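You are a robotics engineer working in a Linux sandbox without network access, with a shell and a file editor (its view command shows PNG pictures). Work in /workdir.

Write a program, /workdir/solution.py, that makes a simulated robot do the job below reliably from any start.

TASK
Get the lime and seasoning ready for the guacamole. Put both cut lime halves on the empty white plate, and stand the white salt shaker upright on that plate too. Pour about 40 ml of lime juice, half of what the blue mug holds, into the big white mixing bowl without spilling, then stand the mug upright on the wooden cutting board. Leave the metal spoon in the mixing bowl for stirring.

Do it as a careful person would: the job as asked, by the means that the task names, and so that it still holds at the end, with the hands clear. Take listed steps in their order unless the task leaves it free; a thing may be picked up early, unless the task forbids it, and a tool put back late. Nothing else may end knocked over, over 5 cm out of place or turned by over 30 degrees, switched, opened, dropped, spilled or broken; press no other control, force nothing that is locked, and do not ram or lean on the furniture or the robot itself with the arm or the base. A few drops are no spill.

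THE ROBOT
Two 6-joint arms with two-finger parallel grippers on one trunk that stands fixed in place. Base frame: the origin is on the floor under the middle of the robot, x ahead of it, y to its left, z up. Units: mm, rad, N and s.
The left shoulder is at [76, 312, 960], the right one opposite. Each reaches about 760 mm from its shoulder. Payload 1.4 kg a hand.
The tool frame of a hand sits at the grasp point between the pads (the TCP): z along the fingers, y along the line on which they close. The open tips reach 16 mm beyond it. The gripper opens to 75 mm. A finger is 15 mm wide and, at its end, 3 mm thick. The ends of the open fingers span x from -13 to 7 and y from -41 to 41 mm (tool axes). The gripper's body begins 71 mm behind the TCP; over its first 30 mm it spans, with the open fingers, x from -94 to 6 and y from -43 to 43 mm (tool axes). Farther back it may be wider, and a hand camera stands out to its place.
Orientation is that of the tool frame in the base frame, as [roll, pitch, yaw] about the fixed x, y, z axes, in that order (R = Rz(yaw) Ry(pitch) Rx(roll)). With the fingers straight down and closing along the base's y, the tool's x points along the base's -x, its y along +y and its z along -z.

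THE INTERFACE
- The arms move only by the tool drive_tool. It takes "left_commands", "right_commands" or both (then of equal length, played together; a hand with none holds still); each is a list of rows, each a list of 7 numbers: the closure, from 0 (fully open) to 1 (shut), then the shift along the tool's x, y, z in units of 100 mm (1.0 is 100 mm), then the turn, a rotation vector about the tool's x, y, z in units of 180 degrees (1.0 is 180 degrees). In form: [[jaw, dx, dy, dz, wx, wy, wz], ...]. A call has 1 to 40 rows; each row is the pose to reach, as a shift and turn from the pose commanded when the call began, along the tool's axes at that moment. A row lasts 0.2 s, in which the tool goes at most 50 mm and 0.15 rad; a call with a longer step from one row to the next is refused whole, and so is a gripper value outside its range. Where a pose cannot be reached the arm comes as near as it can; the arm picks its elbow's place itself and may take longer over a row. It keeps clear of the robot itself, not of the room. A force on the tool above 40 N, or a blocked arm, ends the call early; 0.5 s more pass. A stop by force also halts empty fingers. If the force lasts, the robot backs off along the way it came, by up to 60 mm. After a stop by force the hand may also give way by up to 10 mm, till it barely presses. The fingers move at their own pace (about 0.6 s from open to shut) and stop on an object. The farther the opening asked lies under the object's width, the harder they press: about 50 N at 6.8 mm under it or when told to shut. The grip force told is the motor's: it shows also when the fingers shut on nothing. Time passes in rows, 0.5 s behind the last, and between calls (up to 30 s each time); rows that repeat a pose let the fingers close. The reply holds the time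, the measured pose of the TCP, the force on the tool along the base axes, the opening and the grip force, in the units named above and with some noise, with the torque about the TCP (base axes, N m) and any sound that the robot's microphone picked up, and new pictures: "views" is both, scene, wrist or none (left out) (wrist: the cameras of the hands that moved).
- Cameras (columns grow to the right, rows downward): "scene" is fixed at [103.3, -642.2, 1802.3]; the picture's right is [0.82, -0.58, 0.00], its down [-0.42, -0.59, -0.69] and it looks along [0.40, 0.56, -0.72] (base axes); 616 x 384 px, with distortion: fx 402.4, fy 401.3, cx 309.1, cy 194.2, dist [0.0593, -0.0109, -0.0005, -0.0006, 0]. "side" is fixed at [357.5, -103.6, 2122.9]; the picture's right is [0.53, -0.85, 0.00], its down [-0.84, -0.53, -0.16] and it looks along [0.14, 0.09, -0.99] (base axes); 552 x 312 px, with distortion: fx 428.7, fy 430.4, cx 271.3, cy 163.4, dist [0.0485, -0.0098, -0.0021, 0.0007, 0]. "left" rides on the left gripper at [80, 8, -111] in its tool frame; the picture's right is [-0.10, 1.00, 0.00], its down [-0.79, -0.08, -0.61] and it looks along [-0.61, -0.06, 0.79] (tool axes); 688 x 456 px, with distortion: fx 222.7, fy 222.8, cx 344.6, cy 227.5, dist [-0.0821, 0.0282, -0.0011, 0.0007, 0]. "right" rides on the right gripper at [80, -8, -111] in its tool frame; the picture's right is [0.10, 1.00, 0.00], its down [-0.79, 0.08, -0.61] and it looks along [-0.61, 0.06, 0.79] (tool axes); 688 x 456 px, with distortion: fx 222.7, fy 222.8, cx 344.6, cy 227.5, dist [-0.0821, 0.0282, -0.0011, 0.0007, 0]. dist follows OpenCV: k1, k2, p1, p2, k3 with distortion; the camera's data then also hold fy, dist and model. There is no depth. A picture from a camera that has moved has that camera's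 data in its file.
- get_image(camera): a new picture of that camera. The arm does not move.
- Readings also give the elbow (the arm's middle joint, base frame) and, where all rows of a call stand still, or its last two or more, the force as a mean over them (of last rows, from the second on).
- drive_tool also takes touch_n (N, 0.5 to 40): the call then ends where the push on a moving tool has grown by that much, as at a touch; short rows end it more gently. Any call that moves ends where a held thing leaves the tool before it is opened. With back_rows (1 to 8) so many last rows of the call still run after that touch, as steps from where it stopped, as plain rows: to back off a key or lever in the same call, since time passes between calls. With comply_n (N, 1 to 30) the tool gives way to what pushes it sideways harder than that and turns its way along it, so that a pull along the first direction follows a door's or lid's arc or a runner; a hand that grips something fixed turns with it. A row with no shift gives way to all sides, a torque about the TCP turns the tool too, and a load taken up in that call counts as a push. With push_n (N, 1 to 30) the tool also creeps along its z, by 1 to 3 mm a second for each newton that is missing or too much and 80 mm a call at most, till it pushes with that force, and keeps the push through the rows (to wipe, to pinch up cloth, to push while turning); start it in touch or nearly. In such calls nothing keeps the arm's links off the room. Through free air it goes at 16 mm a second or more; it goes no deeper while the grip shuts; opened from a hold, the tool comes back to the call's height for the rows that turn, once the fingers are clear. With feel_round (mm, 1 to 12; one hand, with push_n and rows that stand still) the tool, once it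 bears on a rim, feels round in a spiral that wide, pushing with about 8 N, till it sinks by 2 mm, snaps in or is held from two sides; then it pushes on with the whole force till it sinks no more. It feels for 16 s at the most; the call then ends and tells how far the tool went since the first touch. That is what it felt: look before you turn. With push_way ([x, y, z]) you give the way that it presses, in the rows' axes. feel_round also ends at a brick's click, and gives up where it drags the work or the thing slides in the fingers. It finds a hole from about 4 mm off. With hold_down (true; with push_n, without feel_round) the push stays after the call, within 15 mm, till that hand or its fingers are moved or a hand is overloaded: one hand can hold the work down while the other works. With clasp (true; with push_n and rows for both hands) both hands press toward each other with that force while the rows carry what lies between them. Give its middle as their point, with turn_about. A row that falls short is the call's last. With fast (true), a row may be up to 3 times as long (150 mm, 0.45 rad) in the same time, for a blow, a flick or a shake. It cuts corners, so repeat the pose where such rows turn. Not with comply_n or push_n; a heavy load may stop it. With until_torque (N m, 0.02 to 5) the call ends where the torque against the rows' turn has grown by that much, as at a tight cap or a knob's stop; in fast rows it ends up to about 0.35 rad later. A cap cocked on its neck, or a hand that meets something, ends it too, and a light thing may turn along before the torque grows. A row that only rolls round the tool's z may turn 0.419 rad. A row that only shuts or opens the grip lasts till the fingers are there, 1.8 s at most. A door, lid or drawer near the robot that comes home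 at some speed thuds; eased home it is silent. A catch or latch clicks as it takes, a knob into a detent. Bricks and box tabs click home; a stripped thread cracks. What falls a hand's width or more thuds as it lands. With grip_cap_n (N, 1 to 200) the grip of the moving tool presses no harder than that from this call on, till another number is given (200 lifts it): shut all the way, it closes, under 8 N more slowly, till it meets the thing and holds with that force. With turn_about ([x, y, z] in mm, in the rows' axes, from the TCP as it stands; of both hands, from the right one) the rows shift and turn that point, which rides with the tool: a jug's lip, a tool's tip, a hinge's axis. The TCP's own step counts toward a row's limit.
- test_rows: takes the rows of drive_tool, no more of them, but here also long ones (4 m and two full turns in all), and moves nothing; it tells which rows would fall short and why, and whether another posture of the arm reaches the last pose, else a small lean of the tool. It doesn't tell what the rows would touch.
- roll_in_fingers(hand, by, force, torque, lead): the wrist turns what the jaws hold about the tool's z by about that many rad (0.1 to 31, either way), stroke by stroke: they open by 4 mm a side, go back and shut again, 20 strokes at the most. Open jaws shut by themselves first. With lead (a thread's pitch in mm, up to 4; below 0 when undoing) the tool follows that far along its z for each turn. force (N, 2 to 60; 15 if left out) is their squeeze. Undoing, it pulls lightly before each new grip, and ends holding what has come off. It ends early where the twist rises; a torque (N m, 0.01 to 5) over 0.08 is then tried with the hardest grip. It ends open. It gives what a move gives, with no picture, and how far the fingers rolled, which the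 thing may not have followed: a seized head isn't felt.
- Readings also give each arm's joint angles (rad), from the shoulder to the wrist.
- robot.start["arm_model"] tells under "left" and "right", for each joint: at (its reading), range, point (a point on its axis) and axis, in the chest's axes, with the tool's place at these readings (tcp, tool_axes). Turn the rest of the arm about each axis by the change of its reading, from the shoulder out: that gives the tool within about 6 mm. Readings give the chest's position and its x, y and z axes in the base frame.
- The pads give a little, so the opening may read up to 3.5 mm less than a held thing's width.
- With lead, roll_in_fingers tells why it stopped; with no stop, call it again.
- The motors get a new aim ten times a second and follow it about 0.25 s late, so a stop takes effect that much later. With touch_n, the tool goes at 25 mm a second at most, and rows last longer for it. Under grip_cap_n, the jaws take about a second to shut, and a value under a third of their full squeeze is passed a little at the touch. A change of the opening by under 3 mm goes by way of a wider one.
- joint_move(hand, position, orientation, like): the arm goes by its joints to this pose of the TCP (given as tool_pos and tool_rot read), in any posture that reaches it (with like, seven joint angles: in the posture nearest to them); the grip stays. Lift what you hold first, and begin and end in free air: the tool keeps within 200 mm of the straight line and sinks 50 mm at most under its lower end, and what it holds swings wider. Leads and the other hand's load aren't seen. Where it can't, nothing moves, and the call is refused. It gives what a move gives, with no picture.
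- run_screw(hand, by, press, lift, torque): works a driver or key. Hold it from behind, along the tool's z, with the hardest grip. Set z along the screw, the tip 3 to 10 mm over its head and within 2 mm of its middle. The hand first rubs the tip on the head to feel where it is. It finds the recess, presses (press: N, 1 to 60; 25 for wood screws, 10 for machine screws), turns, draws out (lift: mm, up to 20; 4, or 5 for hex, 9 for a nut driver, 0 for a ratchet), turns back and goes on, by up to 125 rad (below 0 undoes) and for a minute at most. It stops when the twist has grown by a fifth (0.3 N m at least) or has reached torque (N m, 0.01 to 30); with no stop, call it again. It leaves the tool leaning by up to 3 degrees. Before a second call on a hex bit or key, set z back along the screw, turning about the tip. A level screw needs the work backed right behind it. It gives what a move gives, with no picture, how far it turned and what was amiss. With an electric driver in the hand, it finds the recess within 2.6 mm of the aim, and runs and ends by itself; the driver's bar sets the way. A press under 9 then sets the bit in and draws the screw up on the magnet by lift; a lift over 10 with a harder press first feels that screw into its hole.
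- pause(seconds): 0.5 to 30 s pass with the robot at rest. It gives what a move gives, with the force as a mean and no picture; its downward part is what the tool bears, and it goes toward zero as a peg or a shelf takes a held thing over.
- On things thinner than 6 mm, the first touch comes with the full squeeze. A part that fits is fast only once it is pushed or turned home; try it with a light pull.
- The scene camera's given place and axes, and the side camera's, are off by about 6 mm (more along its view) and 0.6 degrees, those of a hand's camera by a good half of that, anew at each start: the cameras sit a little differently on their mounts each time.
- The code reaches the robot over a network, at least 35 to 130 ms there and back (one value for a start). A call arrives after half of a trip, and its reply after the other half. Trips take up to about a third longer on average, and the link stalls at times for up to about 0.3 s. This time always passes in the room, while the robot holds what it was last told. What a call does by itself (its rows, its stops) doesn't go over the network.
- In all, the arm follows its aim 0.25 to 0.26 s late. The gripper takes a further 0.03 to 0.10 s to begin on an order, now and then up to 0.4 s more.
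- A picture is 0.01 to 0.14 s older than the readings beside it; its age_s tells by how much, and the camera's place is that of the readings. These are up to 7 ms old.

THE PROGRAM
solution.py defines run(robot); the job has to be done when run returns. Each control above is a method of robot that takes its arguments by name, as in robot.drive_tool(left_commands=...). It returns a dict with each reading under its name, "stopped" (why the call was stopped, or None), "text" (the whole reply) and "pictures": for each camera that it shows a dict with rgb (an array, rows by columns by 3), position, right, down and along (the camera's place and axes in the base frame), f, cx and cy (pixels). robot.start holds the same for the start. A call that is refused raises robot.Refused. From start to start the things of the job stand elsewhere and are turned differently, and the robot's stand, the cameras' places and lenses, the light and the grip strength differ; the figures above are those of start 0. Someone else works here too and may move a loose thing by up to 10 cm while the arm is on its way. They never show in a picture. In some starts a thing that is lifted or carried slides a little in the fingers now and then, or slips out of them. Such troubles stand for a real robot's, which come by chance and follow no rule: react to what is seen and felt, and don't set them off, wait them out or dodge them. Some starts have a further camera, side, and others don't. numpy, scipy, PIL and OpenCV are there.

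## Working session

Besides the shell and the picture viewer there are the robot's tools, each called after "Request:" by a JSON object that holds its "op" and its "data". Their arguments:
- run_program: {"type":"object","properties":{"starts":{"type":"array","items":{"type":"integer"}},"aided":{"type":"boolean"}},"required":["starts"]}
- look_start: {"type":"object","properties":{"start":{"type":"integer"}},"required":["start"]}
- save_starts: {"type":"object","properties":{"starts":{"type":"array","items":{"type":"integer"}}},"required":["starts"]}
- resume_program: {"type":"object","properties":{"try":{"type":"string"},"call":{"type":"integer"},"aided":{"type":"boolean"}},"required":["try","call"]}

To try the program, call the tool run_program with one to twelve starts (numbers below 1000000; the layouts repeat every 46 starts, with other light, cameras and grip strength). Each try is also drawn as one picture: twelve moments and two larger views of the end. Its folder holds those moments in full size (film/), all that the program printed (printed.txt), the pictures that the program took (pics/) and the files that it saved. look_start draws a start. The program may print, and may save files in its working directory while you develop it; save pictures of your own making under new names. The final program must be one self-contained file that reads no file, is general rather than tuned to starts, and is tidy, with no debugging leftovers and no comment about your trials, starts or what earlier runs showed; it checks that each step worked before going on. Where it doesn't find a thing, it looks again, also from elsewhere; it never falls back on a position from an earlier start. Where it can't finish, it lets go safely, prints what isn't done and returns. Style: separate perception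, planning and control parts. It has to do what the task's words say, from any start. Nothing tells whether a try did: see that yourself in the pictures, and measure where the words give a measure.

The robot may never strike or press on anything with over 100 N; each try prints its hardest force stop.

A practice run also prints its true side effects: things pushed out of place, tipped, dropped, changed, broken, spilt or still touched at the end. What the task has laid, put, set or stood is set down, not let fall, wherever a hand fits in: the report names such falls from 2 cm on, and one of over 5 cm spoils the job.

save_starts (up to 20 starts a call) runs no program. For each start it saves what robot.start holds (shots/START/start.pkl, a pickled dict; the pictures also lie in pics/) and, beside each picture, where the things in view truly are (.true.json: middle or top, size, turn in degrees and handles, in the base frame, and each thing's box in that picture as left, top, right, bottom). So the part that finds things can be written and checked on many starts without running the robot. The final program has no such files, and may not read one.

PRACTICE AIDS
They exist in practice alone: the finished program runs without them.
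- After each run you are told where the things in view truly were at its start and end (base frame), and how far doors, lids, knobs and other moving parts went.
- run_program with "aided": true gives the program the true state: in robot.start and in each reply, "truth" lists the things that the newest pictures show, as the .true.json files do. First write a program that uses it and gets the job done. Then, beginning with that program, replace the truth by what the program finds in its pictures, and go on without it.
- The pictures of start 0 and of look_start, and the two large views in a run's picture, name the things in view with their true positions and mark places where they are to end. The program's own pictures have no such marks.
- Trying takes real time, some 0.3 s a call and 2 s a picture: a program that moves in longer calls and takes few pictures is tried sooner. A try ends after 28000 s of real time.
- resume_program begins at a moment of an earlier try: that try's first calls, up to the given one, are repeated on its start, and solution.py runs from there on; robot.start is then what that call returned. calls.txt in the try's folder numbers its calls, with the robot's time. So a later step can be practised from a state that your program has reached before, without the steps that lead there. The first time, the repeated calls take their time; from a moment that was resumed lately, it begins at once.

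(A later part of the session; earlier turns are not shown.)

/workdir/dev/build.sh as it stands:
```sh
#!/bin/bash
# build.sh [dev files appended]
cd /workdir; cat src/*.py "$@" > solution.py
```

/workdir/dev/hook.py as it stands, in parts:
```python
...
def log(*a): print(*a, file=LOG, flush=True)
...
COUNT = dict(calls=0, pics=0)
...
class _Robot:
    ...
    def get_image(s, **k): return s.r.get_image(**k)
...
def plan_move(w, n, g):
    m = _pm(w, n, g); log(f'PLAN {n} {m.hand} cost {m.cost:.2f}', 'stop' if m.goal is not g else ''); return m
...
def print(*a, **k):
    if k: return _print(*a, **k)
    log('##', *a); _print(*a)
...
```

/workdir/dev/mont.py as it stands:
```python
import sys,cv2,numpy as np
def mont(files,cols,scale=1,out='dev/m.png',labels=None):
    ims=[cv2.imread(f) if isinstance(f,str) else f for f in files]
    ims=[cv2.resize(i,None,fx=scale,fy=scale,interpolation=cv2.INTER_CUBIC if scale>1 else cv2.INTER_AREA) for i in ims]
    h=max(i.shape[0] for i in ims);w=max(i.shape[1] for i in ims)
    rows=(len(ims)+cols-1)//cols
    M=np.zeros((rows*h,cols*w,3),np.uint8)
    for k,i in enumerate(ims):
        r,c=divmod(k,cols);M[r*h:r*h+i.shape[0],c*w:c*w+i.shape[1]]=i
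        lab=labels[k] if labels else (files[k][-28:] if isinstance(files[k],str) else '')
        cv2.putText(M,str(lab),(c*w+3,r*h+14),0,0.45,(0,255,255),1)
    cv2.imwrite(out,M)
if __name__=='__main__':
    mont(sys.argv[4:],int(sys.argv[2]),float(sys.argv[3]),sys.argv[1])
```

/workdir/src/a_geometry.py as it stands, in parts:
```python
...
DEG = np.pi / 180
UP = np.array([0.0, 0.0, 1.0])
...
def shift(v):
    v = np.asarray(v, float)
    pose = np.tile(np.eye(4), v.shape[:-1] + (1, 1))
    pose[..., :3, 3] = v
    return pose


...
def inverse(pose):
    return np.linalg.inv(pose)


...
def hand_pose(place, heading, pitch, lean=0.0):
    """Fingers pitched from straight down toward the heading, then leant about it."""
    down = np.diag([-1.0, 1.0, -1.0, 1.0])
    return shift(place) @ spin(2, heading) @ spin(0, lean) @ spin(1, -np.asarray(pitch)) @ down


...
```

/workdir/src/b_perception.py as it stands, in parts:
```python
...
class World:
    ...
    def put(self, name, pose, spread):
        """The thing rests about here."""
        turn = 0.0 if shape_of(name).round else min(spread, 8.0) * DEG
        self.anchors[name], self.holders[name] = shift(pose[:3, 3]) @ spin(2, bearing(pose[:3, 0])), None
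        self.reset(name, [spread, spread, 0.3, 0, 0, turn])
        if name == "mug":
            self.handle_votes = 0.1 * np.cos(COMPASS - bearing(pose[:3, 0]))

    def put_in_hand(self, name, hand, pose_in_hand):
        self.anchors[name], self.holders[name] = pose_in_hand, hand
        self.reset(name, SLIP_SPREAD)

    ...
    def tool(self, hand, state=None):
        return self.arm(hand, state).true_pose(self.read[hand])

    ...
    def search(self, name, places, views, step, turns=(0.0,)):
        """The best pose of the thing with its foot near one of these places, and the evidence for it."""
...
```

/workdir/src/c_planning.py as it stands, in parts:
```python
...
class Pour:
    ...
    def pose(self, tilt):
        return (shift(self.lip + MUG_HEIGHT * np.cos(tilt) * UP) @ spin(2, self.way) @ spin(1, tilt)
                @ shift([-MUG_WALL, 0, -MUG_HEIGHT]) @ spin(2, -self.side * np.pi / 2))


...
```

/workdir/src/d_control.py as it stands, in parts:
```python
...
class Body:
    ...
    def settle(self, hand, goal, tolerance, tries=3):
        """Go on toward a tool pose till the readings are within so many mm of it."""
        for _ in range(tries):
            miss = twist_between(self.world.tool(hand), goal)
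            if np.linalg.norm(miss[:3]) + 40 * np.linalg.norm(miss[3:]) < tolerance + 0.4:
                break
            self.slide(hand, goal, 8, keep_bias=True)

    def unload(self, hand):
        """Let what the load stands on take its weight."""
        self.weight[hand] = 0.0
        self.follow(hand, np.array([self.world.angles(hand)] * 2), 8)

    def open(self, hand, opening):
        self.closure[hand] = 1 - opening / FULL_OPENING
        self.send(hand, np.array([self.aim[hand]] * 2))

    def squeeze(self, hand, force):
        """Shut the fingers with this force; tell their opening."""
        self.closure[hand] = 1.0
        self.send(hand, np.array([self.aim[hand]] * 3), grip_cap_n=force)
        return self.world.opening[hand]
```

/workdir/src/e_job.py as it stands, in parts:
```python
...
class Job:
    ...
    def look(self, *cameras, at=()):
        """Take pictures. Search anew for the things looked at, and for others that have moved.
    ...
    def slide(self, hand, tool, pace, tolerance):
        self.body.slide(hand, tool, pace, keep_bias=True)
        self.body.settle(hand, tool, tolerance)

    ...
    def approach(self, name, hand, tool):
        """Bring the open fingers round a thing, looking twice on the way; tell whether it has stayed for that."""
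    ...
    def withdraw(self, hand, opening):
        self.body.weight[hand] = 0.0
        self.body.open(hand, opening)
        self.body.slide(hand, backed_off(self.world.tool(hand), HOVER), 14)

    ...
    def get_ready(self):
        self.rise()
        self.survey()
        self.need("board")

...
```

Request:
{"op": "run_program", "data": {"starts": [38,36], "aided": true}}

```text
start 38: the program ran to its end; ended at 140 s after 71 calls; force stops 0; side effects: mug tipped; mug is still touched; picture: runs/019_start38/film.png
truly, at the start (base frame, mm): lime half middle [618.0, -184.0, 948.0], turned -180.0 degrees; side plate top [670.0, -415.0, 921.0], turned -180.0 degrees; lime half middle [554.0, -178.0, 948.0], turned -140.0 degrees; salt shaker middle [782.0, -159.0, 980.0], turned 82.0 degrees; mug middle [512.0, 48.0, 982.0], turned -159.0 degrees; mixing bowl middle [710.0, -10.0, 983.0], turned 180.0 degrees; cutting board top [624.0, -40.0, 935.0], turned 180.0 degrees; spoon middle [583.0, 161.0, 944.0], turned 179.0 degrees; red onion middle [430.0, 600.0, 948.0], turned 180.0 degrees; dishwasher start button middle [412.0, 10.0, 825.0], slid to -0.0 (shut 0.0, open 2.0); cilantro bunch middle [429.0, 747.0, 953.0], turned 180.0 degrees; side plate middle [670.0, -415.0, 925.0], turned -180.0 degrees; dishwasher power button middle [412.0, 70.0, 825.0], slid to -0.0 (shut 0.0, open 2.0); dishwasher door middle [443.0, -178.0, 524.0], turned to -0.0 degrees (shut 0.0, open 88.0); cutlery drawer middle [517.0, 565.0, 752.0], slid to 0.0 (shut 0.0, open 360.0); cutting board middle [624.0, -40.0, 925.0], turned -179.0 degrees
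truly, at the end (base frame, mm): lime half middle [618.0, -184.0, 948.0], turned -180.0 degrees; side plate top [670.0, -415.0, 921.0], turned -180.0 degrees; lime half middle [554.0, -178.0, 948.0], turned -140.0 degrees; salt shaker middle [782.0, -159.0, 980.0], turned 82.0 degrees; mug middle [729.0, -66.0, 1101.0], turned -145.0 degrees; mixing bowl middle [710.0, -10.0, 983.0], turned -180.0 degrees; cutting board top [624.0, -40.0, 935.0], turned 180.0 degrees; spoon middle [583.0, 161.0, 944.0], turned 179.0 degrees; cutting board middle [624.0, -39.0, 925.0], turned -179.0 degrees; honey bottle middle [870.0, -72.0, 981.0], turned 55.0 degrees; lid middle [870.0, -72.0, 925.0], turned 55.0 degrees; lid middle [904.0, -282.0, 1080.0], turned -92.0 degrees; teapot lid middle [956.0, -148.0, 1007.0], turned -180.0 degrees; glass teapot middle [963.0, -165.0, 972.0], turned -68.0 degrees; coffee jar middle [904.0, -282.0, 1001.0], turned -92.0 degrees; tea box lid middle [972.0, 0.0, 983.0], turned to -0.0 degrees (shut 0.0, open 100.0)
truly, parts that move: dishwasher start button slides from 0 (shut) to 2 (open) mm: -0 at the start, -0 to -0 on the way, -0 at the end; dishwasher power button slides from 0 (shut) to 2 (open) mm: -0 at the start, -0 to -0 on the way, -0 at the end; dishwasher door turns from 0 (shut) to 88 (open) degrees: -0 at the start, -0 to -0 on the way, -0 at the end; cutlery drawer slides from 0 (shut) to 360 (open) mm: 0 at the start, 0 to 0 on the way, 0 at the end; kettle switch turns from 0 (shut) to 14 (open) degrees: 0 at the start, 0 to 0 on the way, 0 at the end; tea box lid turns from 0 (shut) to 100 (open) degrees: -0 at the start, -0 to -0 on the way, -0 at the end

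start 36: the program ran to its end; ended at 142 s after 69 calls; force stops 1, the hardest at 40 N; side effects: mug tipped; mug is still touched; mixing bowl is still touched; picture: runs/019_start36/film.png
truly, at the start (base frame, mm): lime half middle [568.0, 166.0, 948.0], turned -180.0 degrees; side plate top [514.0, -100.0, 921.0], turned 90.0 degrees; lime half middle [504.0, 172.0, 948.0], turned -140.0 degrees; salt shaker middle [741.0, 163.0, 980.0], turned -99.0 degrees; mug middle [437.0, 405.0, 982.0], turned -161.0 degrees; mixing bowl middle [660.0, 340.0, 983.0], turned 180.0 degrees; cutting board top [574.0, 310.0, 935.0], turned 180.0 degrees; spoon middle [611.0, 520.0, 944.0], turned -4.0 degrees; dishwasher power button middle [362.0, 420.0, 825.0], slid to -0.0 (shut 0.0, open 2.0); dishwasher start button middle [362.0, 360.0, 825.0], slid to -0.0 (shut 0.0, open 2.0); side plate middle [514.0, -100.0, 925.0], turned 90.0 degrees; cutting board middle [574.0, 310.0, 925.0], turned -179.0 degrees; food tub middle [672.0, -455.0, 835.0], turned -170.0 degrees; red plate middle [670.0, -455.0, 771.0], turned -180.0 degrees; dish towel middle [352.0, -551.0, 555.0]
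truly, at the end (base frame, mm): lime half middle [568.0, 166.0, 948.0], turned -180.0 degrees; side plate top [514.0, -100.0, 921.0], turned 90.0 degrees; lime half middle [504.0, 172.0, 948.0], turned -140.0 degrees; salt shaker middle [741.0, 163.0, 980.0], turned -99.0 degrees; mug middle [550.0, 458.0, 1017.0], turned -115.0 degrees; mixing bowl middle [660.0, 339.0, 983.0], turned 179.0 degrees; cutting board top [574.0, 310.0, 935.0], turned 180.0 degrees; spoon middle [611.0, 520.0, 944.0], turned -4.0 degrees; cutting board middle [574.0, 310.0, 925.0], turned -179.0 degrees; kettle switch middle [757.0, 538.0, 953.0], turned to 0.0 degrees (shut 0.0, open 14.0); honey bottle middle [820.0, 278.0, 981.0], turned 55.0 degrees; lid middle [820.0, 278.0, 925.0], turned 55.0 degrees; lid middle [854.0, 68.0, 1080.0], turned -92.0 degrees; electric kettle middle [849.0, 505.0, 1025.0], turned -120.0 degrees; fork middle [615.0, 705.0, 926.0], turned -3.0 degrees; kettle lid middle [867.0, 536.0, 1110.0], turned to -0.0 degrees (shut 0.0, open 82.0)
truly, parts that move: dishwasher power button slides from 0 (shut) to 2 (open) mm: -0 at the start, -0 to -0 on the way, -0 at the end; dishwasher start button slides from 0 (shut) to 2 (open) mm: -0 at the start, -0 to -0 on the way, -0 at the end; kettle switch turns from 0 (shut) to 14 (open) degrees: 0 at the start, 0 to 0 on the way, 0 at the end; kettle lid turns from 0 (shut) to 82 (open) degrees: -0 at the start, -0 to -0 on the way, -0 at the end; tea box lid turns from 0 (shut) to 100 (open) degrees: -0 at the start, -0 to -0 on the way, -0 at the end
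^^^^^^^^^^^^^^^
  File "solution.py", line 1892, in new
    r = old(self, *a, **k)
  File "solution.py", line 1427, in send
    raise Trouble(f"the {hand} arm was stopped: {reply['stopped']}")
<run_path>.Trouble: the left arm was stopped: stopped in row 17 (left hand): the force on the tool passed its limit at 40 N (the readings are from after the stop); the commanded pose is now the measured one
```

```bash
cd /workdir/runs; grep -E '^M tilt|JUICE|WAIT|cost' 019_start38/log.txt | sed -E "s/'centre.*'tilt': ([0-9]+), 'foot_top_z': \[1[^}]*/true \1/" | cut -c1-110; echo; grep -E 'cost|!!' 019_start36/log.txt | cut -c1-250; grep -B12 '!!' 019_start36/log.txt | cut -c1-170 | tail -14; rm -f ../dev/m.png; python ../dev/mont.py ../dev/m.png 3 0.66 $(grep -E 'see [0-9]+ left' 019_start38/log.txt | awk '{printf "019_start38/v%03d.jpg\n",$2}' | tail -5) 019_start36/film.png
```

```text
PLAN mug right cost 0.38 
cost 0.2779017479156475 Pour(lip=array([ 707.2,  -11.4, 1045.2]), way=np.float64(2.1647977161872394), side=np.
look cost 2.3586878029121676
M tilt 60.7 [{true 61}]
   JUICE 78 fit 0.75 left
   JUICE 77 fit 0.86 scene
   WAIT tilt 75.39 [{true 76}] [{'centre': [710.0, -10.0, 983.0], 'yaw': -180.0, 'tilt': 0, 'foot_top_z': [935
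M tilt 61.2 [{true 61}]
   JUICE 38 fit 0.72 left
   JUICE 40 fit 0.87 scene
M tilt 65.7 [{true 66}]
   JUICE 36 fit 0.73 left
   JUICE 40 fit 0.91 scene
   WAIT tilt 75.20 [{true 75}] [{'centre': [710.0, -10.0, 983.0], 'yaw': -180.0, 'tilt': 0, 'foot_top_z': [935
M tilt 61.3 [{true 61}]
   JUICE 35 fit 0.71 left
   JUICE 38 fit 0.87 scene
   WAIT tilt 77.35 [{true 78}] [{'centre': [710.0, -10.0, 983.0], 'yaw': -180.0, 'tilt': 0, 'foot_top_z': [935
M tilt 61.1 [{true 61}]
   JUICE 30 fit 0.70 left
   JUICE 32 fit 0.86 scene

PLAN mug left cost 0.79 
cost 0.48052248999981206 Pour(lip=array([ 651.8,  345.5, 1045.1]), way=np.float64(-1.4939958395910597), side=np.int64(1))
look cost 7.287981073832695
    !! stopped in row 17 (left hand): the force on the tool passed its limit at 40 N (the readings are from after the stop); the commanded pose is now the measured one stopped in row 17 (left hand): the force on the tool passed its limit at 40 N (the
   JUICE 8 fit 0.08 scene
    call 62 t=129.3 l rows 36 at [ 586.7  389.3 1093.5] p79 lead [-5.7  1.7 18.8] F [2.6, 0.2, -2.6] w 13.7 g 58.8 
   settled [-0.3  0.5  1.5]
  see 63 left dtool [0.2 0.1 0.4] [ 0.1 -0.  -0. ] boa:0.09/0.92 bow:0.57/0.86 mug:0.34/0.13 spo:0.75/0.82
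    held mug foot [ 644.9  447.1 1080.3] tilt 75.7 moved [0. 0. 0.] [0. 0. 0.]
  see 64 scene dtool [0. 0. 0.] [0. 0. 0.] boa:0.49/1.00 bow:0.41/0.93 mug:0.30/0.54 pla:1.00/1.00 fir:0.33/0.50 sec:0.72/0.46 sal:1.00/1.00
    held mug foot [ 635.5  449.  1080. ] tilt 76.0 moved [ 8.6  0.3 -3.7] [  0.4 -17.9  -0.1]
  see 65 side dtool [0. 0. 0.] [0. 0. 0.] boa:0.63/0.84 bow:0.47/1.00 mug:0.53/0.04 pla:0.42/1.00 fir:1.00/1.00 sal:1.00/1.00 spo:0.71/0.56
    held mug foot [ 635.4  448.9 1080. ] tilt 76.1 moved [ 8.6  0.3 -3.7] [  0.4 -17.9  -0.1]
    call 66 t=133.7 l rows 7 at [ 586.9  390.3 1094.5] p80 lead [-6.2  0.7 19.1] F [-3.0, 0.8, -3.9] w 13.7 g 59.2 
    call 67 t=135.6 l rows 6 at [ 586.4  390.2 1094.2] p80 lead [-5.6  0.8 19.5] F [5.2, 0.6, -1.7] w 13.7 g 58.7 
   WAIT tilt 77.61 [{'centre': [609.0, 449.0, 1078.0], 'yaw': -135.0, 'tilt': 79, 'foot_top_z': [1022.0, 1134.0]}] [{'centre': [660.0, 340.0, 983.0], 'yaw': -180.0, 'tilt
    !! stopped in row 17 (left hand): the force on the tool passed its limit at 40 N (the readings are from after the stop); the commanded pose is now the measured one st
```

```bash
cd /workdir/runs; awk '/^TAKE mug/{p=1} p' 019_start36/log.txt | sed -E "s/'foot_top_z.*//" | cut -c1-185 | head -75
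```

```text
TAKE mug left cpu 25
    call 16 t=40.5 l rows 3 at [387.1 396.3 989.1] p40 lead [ 0.1  0.2 -3.4] F [-0.4, -1.0, 2.9] w 13.6 g 58.3 {'grip_cap_n': 60}
    call 17 t=43.4 l rows 11 at [ 383.8  394.  1063.7] p43 lead [4.8 1.5 5.3] F [1.1, 1.0, 3.3] w 13.7 g 58.6 
    call 18 t=45.4 l rows 7 at [ 383.   396.2 1063.1] p43 lead [-1.4  0.2 -6.3] F [0.5, -0.2, 2.4] w 13.7 g 58.7 
   settled [-6.1 -3.6 -9.9]
  see 19 left dtool [ 0.  -1.1  0.7] [-0.1 -0.1 -0.3] boa:0.47/0.94 bow:0.68/0.89 mug:0.34/0.09 fir:0.81/1.00 sec:0.81/1.00 sal:1.00/1.00 spo:0.40/0.65
    held mug foot [ 444.4  415.8 1012.6] tilt 2.8 moved [0. 0. 0.] [0. 0. 0.]
cost 0.48052248999981206 Pour(lip=array([ 651.8,  345.5, 1045.1]), way=np.float64(-1.4939958395910597), side=np.int64(1))
    call 20 t=50.5 l rows 19 at [ 581.7  403.3 1117.7] p61 lead [ 5.1 -5.   8. ] F [1.7, -0.2, 0.6] w 13.7 g 58.9 
    call 21 t=52.5 l rows 7 at [ 583.2  402.7 1117.5] p60 lead [  9.3 -13.2  -0.6] F [2.7, 1.2, 3.5] w 13.7 g 59.2 
    call 22 t=54.4 l rows 6 at [ 585.7  403.9 1114.1] p61 lead [  7.6 -18.2  -3.8] F [3.0, 1.8, 2.1] w 13.7 g 59.0 
   settled [ 0.2 -7.7 -5. ]
  see 23 left dtool [ 0.1  2.1 -1. ] [ 0.5  0.5 -0.1] boa:0.12/0.59 bow:0.87/0.89 mug:0.34/0.18 sal:0.56/0.78 spo:0.59/0.70
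    held mug foot [ 643.9  453.4 1079.2] tilt 50.2 moved [0. 0. 0.] [0. 0. 0.]
  see 24 scene dtool [0. 0. 0.] [0. 0. 0.] boa:0.73/1.00 bow:0.96/0.76 mug:0.43/0.10 pla:1.00/0.94 fir:1.00/0.72 sec:1.00/0.61 sal:1.00/1.00 spo:0.28/0.70
    held mug foot [ 644.1  453.4 1079.2] tilt 50.2 moved [0. 0. 0.] [0. 0. 0.]
    call 25 t=59.2 l rows 14 at [ 584.1  393.  1104.6] p69 lead [ 3.2 -9.2 -0.5] F [2.0, 1.8, 1.1] w 13.7 g 59.0 
   settled [ 1.9  1.7 -0.5]
look cost 7.287981073832695
    call 26 t=66.5 r rows 29 at [ 562.1  167.8 1150.4] p86 lead [ 1.5  2.7 -9.2] F [-0.1, -0.8, 0.9] w 74.8 g 0.0 
    call 27 t=68.0 r rows 4 at [ 567.7  168.8 1126.6] p84 lead [ 1.6 -1.9  0.9] F [0.8, 0.5, 0.6] w 74.8 g 0.1 
    call 28 t=70.0 r rows 7 at [ 563.   167.3 1152.3] p86 lead [-1.   0.3  6.7] F [-7.1, -4.8, -3.4] w 74.8 g 0.1 
   settled [  2.    0.8 -10.5]
  see 29 right dtool [-5.3  3.8 -8.7] [-0.3  0.3  0.2] boa:0.26/0.90 bow:0.58/0.19 mug:0.53/0.02 fir:1.00/1.00 sec:0.81/0.87
    held mug foot [ 642.5  445.6 1078.6] tilt 60.9 moved [0. 0. 0.] [0. 0. 0.]
  see 30 left dtool [ 0.6 -0.8  0.2] [-0.2 -0.  -0.1] boa:0.11/0.60 bow:0.60/0.88 mug:0.34/0.16 sal:0.28/0.79 spo:0.63/0.74
    held mug foot [ 643.2  444.5 1078.6] tilt 60.7 moved [0. 0. 0.] [0. 0. 0.]
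  see 31 scene dtool [0. 0. 0.] [0. 0. 0.] boa:0.54/0.97 bow:0.39/0.89 mug:0.31/0.00 pla:1.00/0.98 fir:0.33/0.50 sec:0.72/0.46 sal:1.00/1.00
    held mug foot [ 643.3  444.6 1078.6] tilt 60.6 moved [0. 0. 0.] [0. 0. 0.]
  see 32 side dtool [0. 0. 0.] [0. 0. 0.] boa:0.62/0.86 bow:0.39/1.00 mug:0.42/0.18 pla:0.41/1.00 fir:1.00/1.00 sal:1.00/1.00 spo:0.80/0.50
    held mug foot [ 643.2  444.2 1078.7] tilt 60.7 moved [0. 0. 0.] [0. 0. 0.]
M tilt 60.7 [{'centre': [607.0, 442.0, 1073.0], 'yaw': -139.0, 'tilt': 67, 
   JUICE 32 fit 0.00 right
   JUICE 4 fit 0.16 scene
    call 33 t=80.8 l rows 33 at [ 588.5  385.  1091.2] p76 lead [-0.3 -2.3  5.8] F [-4.2, 1.9, -2.3] w 13.7 g 59.0 
   settled [-2.2  5.7  5.3]
  see 34 left dtool [ 1.4 -0.6  0.2] [-0.1  0.  -0. ] boa:0.09/1.00 bow:0.57/0.80 mug:0.34/0.10 spo:0.68/0.85
    held mug foot [ 648.5  439.9 1074. ] tilt 72.8 moved [0. 0. 0.] [0. 0. 0.]
  see 35 scene dtool [0. 0. 0.] [0. 0. 0.] boa:0.51/1.00 bow:0.33/0.91 mug:0.38/0.06 pla:1.00/1.00 fir:0.33/0.50 sec:0.72/0.46 sal:1.00/1.00
    held mug foot [ 648.6  439.9 1074. ] tilt 72.8 moved [0. 0. 0.] [0. 0. 0.]
  see 36 side dtool [0. 0. 0.] [0. 0. 0.] boa:0.62/0.86 bow:0.50/0.88 mug:0.45/0.12 pla:0.41/1.00 fir:1.00/1.00 sal:1.00/1.00 spo:0.89/0.52
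    held mug foot [ 648.5  439.7 1074. ] tilt 72.8 moved [0. 0. 0.] [0. 0. 0.]
    call 37 t=85.7 l rows 10 at [ 591.6  383.8 1089. ] p78 lead [-2.2 -1.4  9.5] F [1.5, 1.6, -0.4] w 13.7 g 59.3 
   WAIT tilt 75.20 [{'centre': [615.0, 439.0, 1071.0], 'yaw': -138.0, 'tilt': 79, 
    call 39 t=90.3 l rows 12 at [ 585.8  396.7 1104.2] p68 lead [-0.5 -0.2  9. ] F [1.4, 0.1, -1.8] w 13.7 g 59.0 
   settled [ 0.2 -2.  -0. ]
  see 40 right dtool [-0.1  0.1 -0.2] [ 0.1  0.  -0.1] boa:0.25/0.90 bow:0.58/0.10 mug:0.48/0.02 fir:1.00/1.00 sec:0.77/0.92
    held mug foot [ 644.1  449.1 1077.8] tilt 61.1 moved [0. 0. 0.] [0. 0. 0.]
  see 41 left dtool [-0.4 -1.6 -0.2] [-0.2  0.1 -0.3] boa:0.12/0.50 bow:0.57/0.87 mug:0.34/0.09 sal:0.24/0.75 spo:0.64/0.81
    held mug foot [ 644.   447.1 1077.3] tilt 60.9 moved [0. 0. 0.] [0. 0. 0.]
  see 42 scene dtool [0. 0. 0.] [0. 0. 0.] boa:0.54/1.00 bow:0.39/0.93 mug:0.34/0.00 pla:1.00/0.98 fir:0.44/0.50 sec:0.83/0.53 sal:1.00/1.00
    held mug foot [ 644.1  447.1 1077.3] tilt 60.9 moved [0. 0. 0.] [0. 0. 0.]
  see 43 side dtool [0. 0. 0.] [0. 0. 0.] boa:0.62/0.86 bow:0.39/1.00 mug:0.44/0.22 pla:0.41/1.00 fir:1.00/1.00 sal:1.00/1.00 spo:0.77/0.56
    held mug foot [ 644.   446.9 1077.3] tilt 60.9 moved [0. 0. 0.] [0. 0. 0.]
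M tilt 60.9 [{'centre': [608.0, 445.0, 1072.0], 'yaw': -139.0, 'tilt': 67, 
   JUICE 29 fit 0.00 right
   JUICE 4 fit 0.15 scene
    call 44 t=95.4 l rows 8 at [ 586.4  391.1 1097.5] p71 lead [-2.8 -0.6 13.6] F [-8.4, 1.8, -6.1] w 13.7 g 59.5 
    call 45 t=97.2 l rows 6 at [ 584.7  393.1 1099.4] p71 lead [-2.4  3.4 15.8] F [-7.5, 1.2, -5.5] w 13.7 g 59.1 
   settled [1.4 0.3 2. ]
  see 46 right dtool [-0.1  0.  -0.1] [ 0.1  0.  -0. ] boa:0.26/0.77 bow:0.58/0.14 mug:0.47/0.05 fir:1.00/1.00 sec:0.74/0.91
    held mug foot [ 642.3  447.4 1075.9] tilt 65.9 moved [0. 0. 0.] [0. 0. 0.]
  see 47 left dtool [ 0.2 -0.4  0.1] [-0.1  0.  -0. ] boa:0.11/0.67 bow:0.56/0.83 mug:0.34/0.09 sal:0.16/1.00 spo:0.70/0.84
    held mug foot [ 642.5  446.9 1075.8] tilt 65.8 moved [0. 0. 0.] [0. 0. 0.]
  see 48 scene dtool [0. 0. 0.] [0. 0. 0.] boa:0.54/1.00 bow:0.36/0.88 mug:0.31/0.00 pla:1.00/0.98 fir:0.44/0.50 sec:0.83/0.53 sal:1.00/1.00
    held mug foot [ 642.6  446.9 1075.8] tilt 65.8 moved [0. 0. 0.] [0. 0. 0.]
  see 49 side dtool [0. 0. 0.] [0. 0. 0.] boa:0.62/0.86 bow:0.38/1.00 mug:0.42/0.18 pla:0.41/1.00 fir:1.00/1.00 sal:1.00/1.00 spo:0.80/0.46
    held mug foot [ 642.5  446.7 1075.9] tilt 65.8 moved [0. 0. 0.] [0. 0. 0.]
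M tilt 65.8 [{'centre': [607.0, 445.0, 1072.0], 'yaw': -138.0, 'tilt': 72, 
   JUICE 14 fit 0.00 right
   JUICE 17 fit 0.31 scene
    call 50 t=102.2 l rows 8 at [ 587.4  393.7 1105.5] p68 lead [-1.4  2.7 13.5] F [0.5, -0.2, -0.6] w 13.7 g 59.2 
   settled [-1.4  1.1 -1.4]
    call 51 t=109.1 l rows 31 at [ 588.   389.6 1090.1] p77 lead [-6.1  0.9 19.3] F [3.1, -0.1, -1.8] w 13.7 g 59.3 
   settled [-1.7  1.1  6.4]
```

```bash
cd /workdir/runs; rm -f ../dev/m.png; python ../dev/mont.py ../dev/m.png 3 0.66 019_start36/v0{12,14,19,23,24,29}.jpg; grep -B14 '^TAKE mug' 019_start36/log.txt | cut -c1-150
```

```text
  arm right [  0.   -0.8  -0.3  -1.7   0.5  -1.5 -11.2   4.9  -2.4  -0.2  -0.2   0. ] mount [ 0.5  1.8 -1.7]
PLAN mug left cost 0.79 
PARK right cpu 23
    call 8 t=29.7 l rows 2 at [ 261.5  372.8 1139.5] p29 lead [ 0.7 -0.7  0.1] F [0.7, 1.1, 1.6] w 36.0 g 0.2 
    call 9 t=31.8 l rows 7 at [ 362.5  386.4 1053.9] p41 lead [ 1.1 -0.6 -5.3] F [-0.5, 0.1, 1.4] w 36.0 g 0.0 
   settled [ 1.9 -0.  -5. ]
  see 10 left dtool [1.4 0.4 1.3] [-0.  0. -0.] boa:0.59/1.00 bow:0.67/0.96 mug:0.54/0.94 fir:0.80/0.96 sec:0.77/1.00 sal:1.00/1.00 spo:0.34/0.94
  see 11 scene dtool [0. 0. 0.] [0. 0. 0.] boa:0.61/1.00 bow:1.00/0.78 mug:0.68/0.68 pla:1.00/0.98 fir:1.00/0.72 sec:1.00/0.72 sal:1.00/1.00 spo:0.28/
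    call 12 t=35.1 l rows 7 at [ 379.   392.7 1006.5] p39 lead [ 0.1 -0.4 -4. ] F [-0.2, -0.9, 2.9] w 36.0 g 0.0 
    call 13 t=36.8 l rows 5 at [ 379.   391.4 1013.4] p40 lead [ 1.  -0.   5.9] F [0.8, 2.2, -1.4] w 36.0 g 0.2 
   settled [-0.2  0.6 -0.7]
  see 14 left dtool [ 0.5  0.1 -0.6] [-0.   0.2 -0. ] boa:0.58/0.96 bow:0.57/0.97 mug:0.39/0.92 fir:0.78/1.00 sec:0.74/1.00 sal:1.00/0.94 spo:0.31/1.0
    call 15 t=39.1 l rows 5 at [387.6 395.6 990.2] p40 lead [-0.3  1.  -4.6] F [-0.1, 0.0, 3.5] w 36.0 g 0.1 
   settled [ 0.6  0.6 -0.2]
TAKE mug left cpu 25[ WARN:0@0.023] global loadsave.cpp:275 findDecoder imread_('019_start36/v012.jpg'): can't open/read file: check file path/integrity
Traceback (most recent call last):
  File "/workdir/runs/../dev/mont.py", line 14, in <module>
    mont(sys.argv[4:],int(sys.argv[2]),float(sys.argv[3]),sys.argv[1])
    ~~~~^^^^^^^^^^^^^^^^^^^^^^^^^^^^^^^^^^^^^^^^^^^^^^^^^^^^^^^^^^^^^^
  File "/workdir/runs/../dev/mont.py", line 4, in mont
    ims=[cv2.resize(i,None,fx=scale,fy=scale,interpolation=cv2.INTER_CUBIC if scale>1 else cv2.INTER_AREA) for i in ims]
         ~~~~~~~~~~^^^^^^^^^^^^^^^^^^^^^^^^^^^^^^^^^^^^^^^^^^^^^^^^^^^^^^^^^^^^^^^^^^^^^^^^^^^^^^^^^^^^^^^
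cv2.error: OpenCV(4.12.0) /io/opencv/modules/imgproc/src/resize.cpp:4208: error: (-215:Assertion failed) !ssize.empty() in function 'resize'
```

View /workdir/dev/m.png

```text
The path /workdir/dev/m.png does not exist. Please provide a valid path.
```

```bash
cd /workdir/runs; rm -f ../dev/m.png; python ../dev/mont.py ../dev/m.png 3 0.66 019_start36/v0{10,14,19,23,24,29}.jpg
```

```text
(no output)
```

View /workdir/dev/m.png

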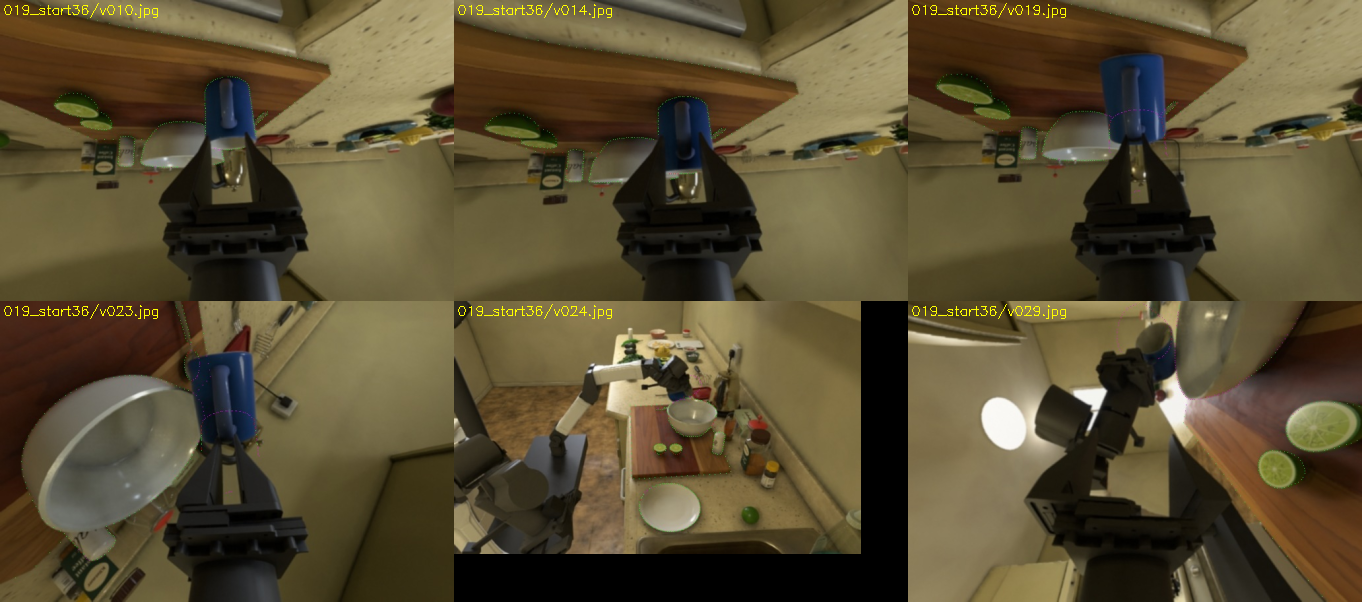

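```bash
cd /workdir; cat > dev/x7.py <<'E'

def _exp(robot):
    j = Job(robot); w, b = j.world, j.body
    j.get_ready(); hand = plan_move(w, 'mug', over_bowl).hand
    def corner(pitch, x, z): return hand_pose([x, 0, z], np.pi, pitch * DEG) @ shift([4, 0, -16])
    V = [('A40', hand_pose([61, 0, 55], np.pi, 40 * DEG)), ('A55', hand_pose([61, 0, 55], np.pi, 55 * DEG)), ('B40', corner(40, 39.5, 42)), ('C40', corner(40, 39.5, 22)),
         ('C50', corner(50, 39.5, 25)), ('B55', corner(55, 39.5, 45)), ('D62', corner(62, 39.5, 40))]
    for tag, hold in V:
        j.look(*b.cameras, at=['mug'])
        if not j.approach('mug', hand, w.pose('mug') @ hold): log('X moved'); continue
        width = b.squeeze(hand, 60); tool = w.tool(hand); pose = w.pose('mug')
        w.put_in_hand('mug', hand, inverse(tool) @ pose); b.weight[hand] = 3.5
        b.slide(hand, shift(30 * UP) @ tool, 10); out = []
        for f in (60, 35, 22, 14, 9, 6, 4):
            wd = b.squeeze(hand, f); r = robot.get_image(camera='scene'); COUNT['calls'] += 1
            t = [t for t in r['truth'] if t['name'] == 'mug'] or [t for t in robot.get_image(camera=hand)['truth'] if t['name'] == 'mug']
            out.append(f"{COUNT['reply'][hand + '_gripper_force']:.0f}N w{wd} t{t[0]['tilt']} z{t[0]['centre'][2]:.0f}")
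            if t[0]['tilt'] > 12 or t[0]['centre'][2] < 992: break
        log('X', tag, f'TCP {hold[:3, 3]}', ' | '.join(out))
        b.slide(hand, shift(1 * UP) @ tool, 6); b.settle(hand, tool, 3.0); b.unload(hand)
        w.put('mug', pose, 6.0); j.withdraw(hand, 36)
_run = _exp
E
dev/build.sh dev/hook.py dev/x7.py; python -c "import solution"; rm -f log.txt joints.pkl
```

```text
(no output)
```

Request:
{"op": "run_program", "data": {"starts": [38], "aided": true}}

```text
start 38: the program ran to its end; ended at 268 s after 207 calls; force stops 0; side effects: none; picture: runs/020_start38/film.png
truly, at the start (base frame, mm): lime half middle [618.0, -184.0, 948.0], turned -180.0 degrees; side plate top [670.0, -415.0, 921.0], turned -180.0 degrees; lime half middle [554.0, -178.0, 948.0], turned -140.0 degrees; salt shaker middle [782.0, -159.0, 980.0], turned 82.0 degrees; mug middle [512.0, 48.0, 982.0], turned -159.0 degrees; mixing bowl middle [710.0, -10.0, 983.0], turned 180.0 degrees; cutting board top [624.0, -40.0, 935.0], turned 180.0 degrees; spoon middle [583.0, 161.0, 944.0], turned 179.0 degrees; red onion middle [430.0, 600.0, 948.0], turned 180.0 degrees; dishwasher start button middle [412.0, 10.0, 825.0], slid to -0.0 (shut 0.0, open 2.0); cilantro bunch middle [429.0, 747.0, 953.0], turned 180.0 degrees; side plate middle [670.0, -415.0, 925.0], turned -180.0 degrees; dishwasher power button middle [412.0, 70.0, 825.0], slid to -0.0 (shut 0.0, open 2.0); dishwasher door middle [443.0, -178.0, 524.0], turned to -0.0 degrees (shut 0.0, open 88.0); cutlery drawer middle [517.0, 565.0, 752.0], slid to 0.0 (shut 0.0, open 360.0); cutting board middle [624.0, -40.0, 925.0], turned -179.0 degrees
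truly, at the end (base frame, mm): lime half middle [618.0, -184.0, 948.0], turned -180.0 degrees; side plate top [670.0, -415.0, 921.0], turned -180.0 degrees; lime half middle [554.0, -178.0, 948.0], turned -140.0 degrees; salt shaker middle [782.0, -159.0, 980.0], turned 82.0 degrees; mug middle [529.0, 69.0, 982.0], turned -149.0 degrees; mixing bowl middle [710.0, -10.0, 983.0], turned 180.0 degrees; cutting board top [624.0, -40.0, 935.0], turned 180.0 degrees; spoon middle [583.0, 161.0, 944.0], turned 179.0 degrees; cutting board middle [624.0, -39.0, 925.0], turned -179.0 degrees; dishwasher start button middle [412.0, 10.0, 825.0], slid to -0.0 (shut 0.0, open 2.0); dishwasher power button middle [412.0, 70.0, 825.0], slid to -0.0 (shut 0.0, open 2.0); red onion middle [430.0, 600.0, 948.0], turned 180.0 degrees; kettle switch middle [807.0, 188.0, 953.0], turned to 0.0 degrees (shut 0.0, open 14.0); fork middle [665.0, 355.0, 926.0], turned -3.0 degrees; honey bottle middle [870.0, -72.0, 981.0], turned 55.0 degrees; lid middle [870.0, -72.0, 925.0], turned 55.0 degrees
truly, parts that move: dishwasher start button slides from 0 (shut) to 2 (open) mm: -0 at the start, -0 to -0 on the way, -0 at the end; dishwasher power button slides from 0 (shut) to 2 (open) mm: -0 at the start, -0 to -0 on the way, -0 at the end; dishwasher door turns from 0 (shut) to 88 (open) degrees: -0 at the start, -0 to -0 on the way, -0 at the end; cutlery drawer slides from 0 (shut) to 360 (open) mm: 0 at the start, 0 to 0 on the way, 0 at the end; kettle switch turns from 0 (shut) to 14 (open) degrees: 0 at the start, 0 to 0 on the way, 0 at the end
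```

```bash
cd /workdir/runs; grep -E '^X|!!' 020_start38/log.txt | cut -c1-220; python3 - <<'E'
import re,glob,collections
S=collections.defaultdict(list)
for f in glob.glob('01[48]*/log.txt'):
    L=open(f).read().split('\n')
    for a,b in zip(L,L[1:]):
        m=re.match(r'    held (.*?) foot',b); c=re.match(r'  see \d+ (\w+)',a)
        if m and c:
            k=re.search(m[1][:3]+r':([\d.]+)/([\d.]+)',a); S[m[1].split()[-1],'fix' if c[1][0]=='s' else 'hand'].append(f'{k[2]}' if k else '--')
for k,v in sorted(S.items()): v.sort(); print(k,len(v),'unseen',v.count('--'),[x for x in v if x!='--'][:12])
E
```

```text
X A40 TCP [61.  0. 55.] 59N w13.2 t1 z1008 | 37N w13.2 t2 z1008 | 25N w13.3 t2 z1008 | 10N w13.2 t20 z997
X A55 TCP [61.  0. 55.] 59N w13.7 t16 z995
X B40 TCP [52.8 -0.  51.7] 59N w19.9 t3 z1010 | 37N w20.4 t3 z1009 | 25N w20.3 t3 z1008 | 13N w20.4 t3 z1008 | 12N w20.6 t3 z1008 | 7N w20.7 t3 z1008 | 6N w20.7 t3 z1008
X C40 TCP [52.8 -0.  31.7] 59N w17.6 t3 z1007 | 36N w17.9 t4 z1006 | 24N w18.1 t5 z1005 | 14N w18.3 t5 z1005 | 12N w18.3 t5 z1005 | 6N w18.3 t6 z1005 | 6N w18.3 t6 z1004
X C50 TCP [54.3 -0.  32.2] 59N w13.9 t11 z995 | 36N w14.0 t13 z992
X B55 TCP [54.9 -0.  50.9] 59N w11.9 t2 z1004 | 36N w12.0 t2 z1004 | 24N w12.1 t2 z1004 | 14N w13.0 t6 z1001 | 12N w13.0 t6 z1001 | 6N w13.1 t6 z1001 | 6N w13.1 t6 z1001
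X D62 TCP [55.5 -0.  44. ] 59N w12.1 t2 z1003 | 36N w12.2 t2 z1000 | 24N w12.3 t14 z993
('lime', 'fix') 49 unseen 44 ['0.60', '0.67', '1.00', '1.00', '1.00']
('lime', 'hand') 87 unseen 0 ['0.37', '0.40', '0.51', '0.65', '0.67', '0.68', '0.70', '0.71', '0.71', '0.72', '0.73', '0.77']
('mug', 'fix') 98 unseen 0 ['0.37', '0.37', '0.40', '0.42', '0.45', '0.45', '0.47', '0.50', '0.50', '0.54', '0.55', '0.55']
('mug', 'hand') 98 unseen 0 ['0.24', '0.28', '0.33', '0.49', '0.51', '0.53', '0.74', '0.75', '0.78', '0.79', '0.85', '0.86']
('salt', 'fix') 16 unseen 9 ['0.50', '0.73', '0.73', '0.81', '1.00', '1.00', '1.00']
('salt', 'hand') 43 unseen 0 ['0.51', '0.62', '0.65', '0.65', '0.68', '0.69', '0.70', '0.71', '0.72', '0.72', '0.72', '0.73']
('spoon', 'fix') 16 unseen 1 ['0.00', '0.00', '0.00', '0.00', '0.03', '0.06', '0.11', '0.42', '0.50', '0.64', '0.78', '0.78']
('spoon', 'hand') 42 unseen 0 ['0.00', '0.05', '0.05', '0.08', '0.08', '0.09', '0.10', '0.11', '0.11', '0.12', '0.12', '0.23']
```

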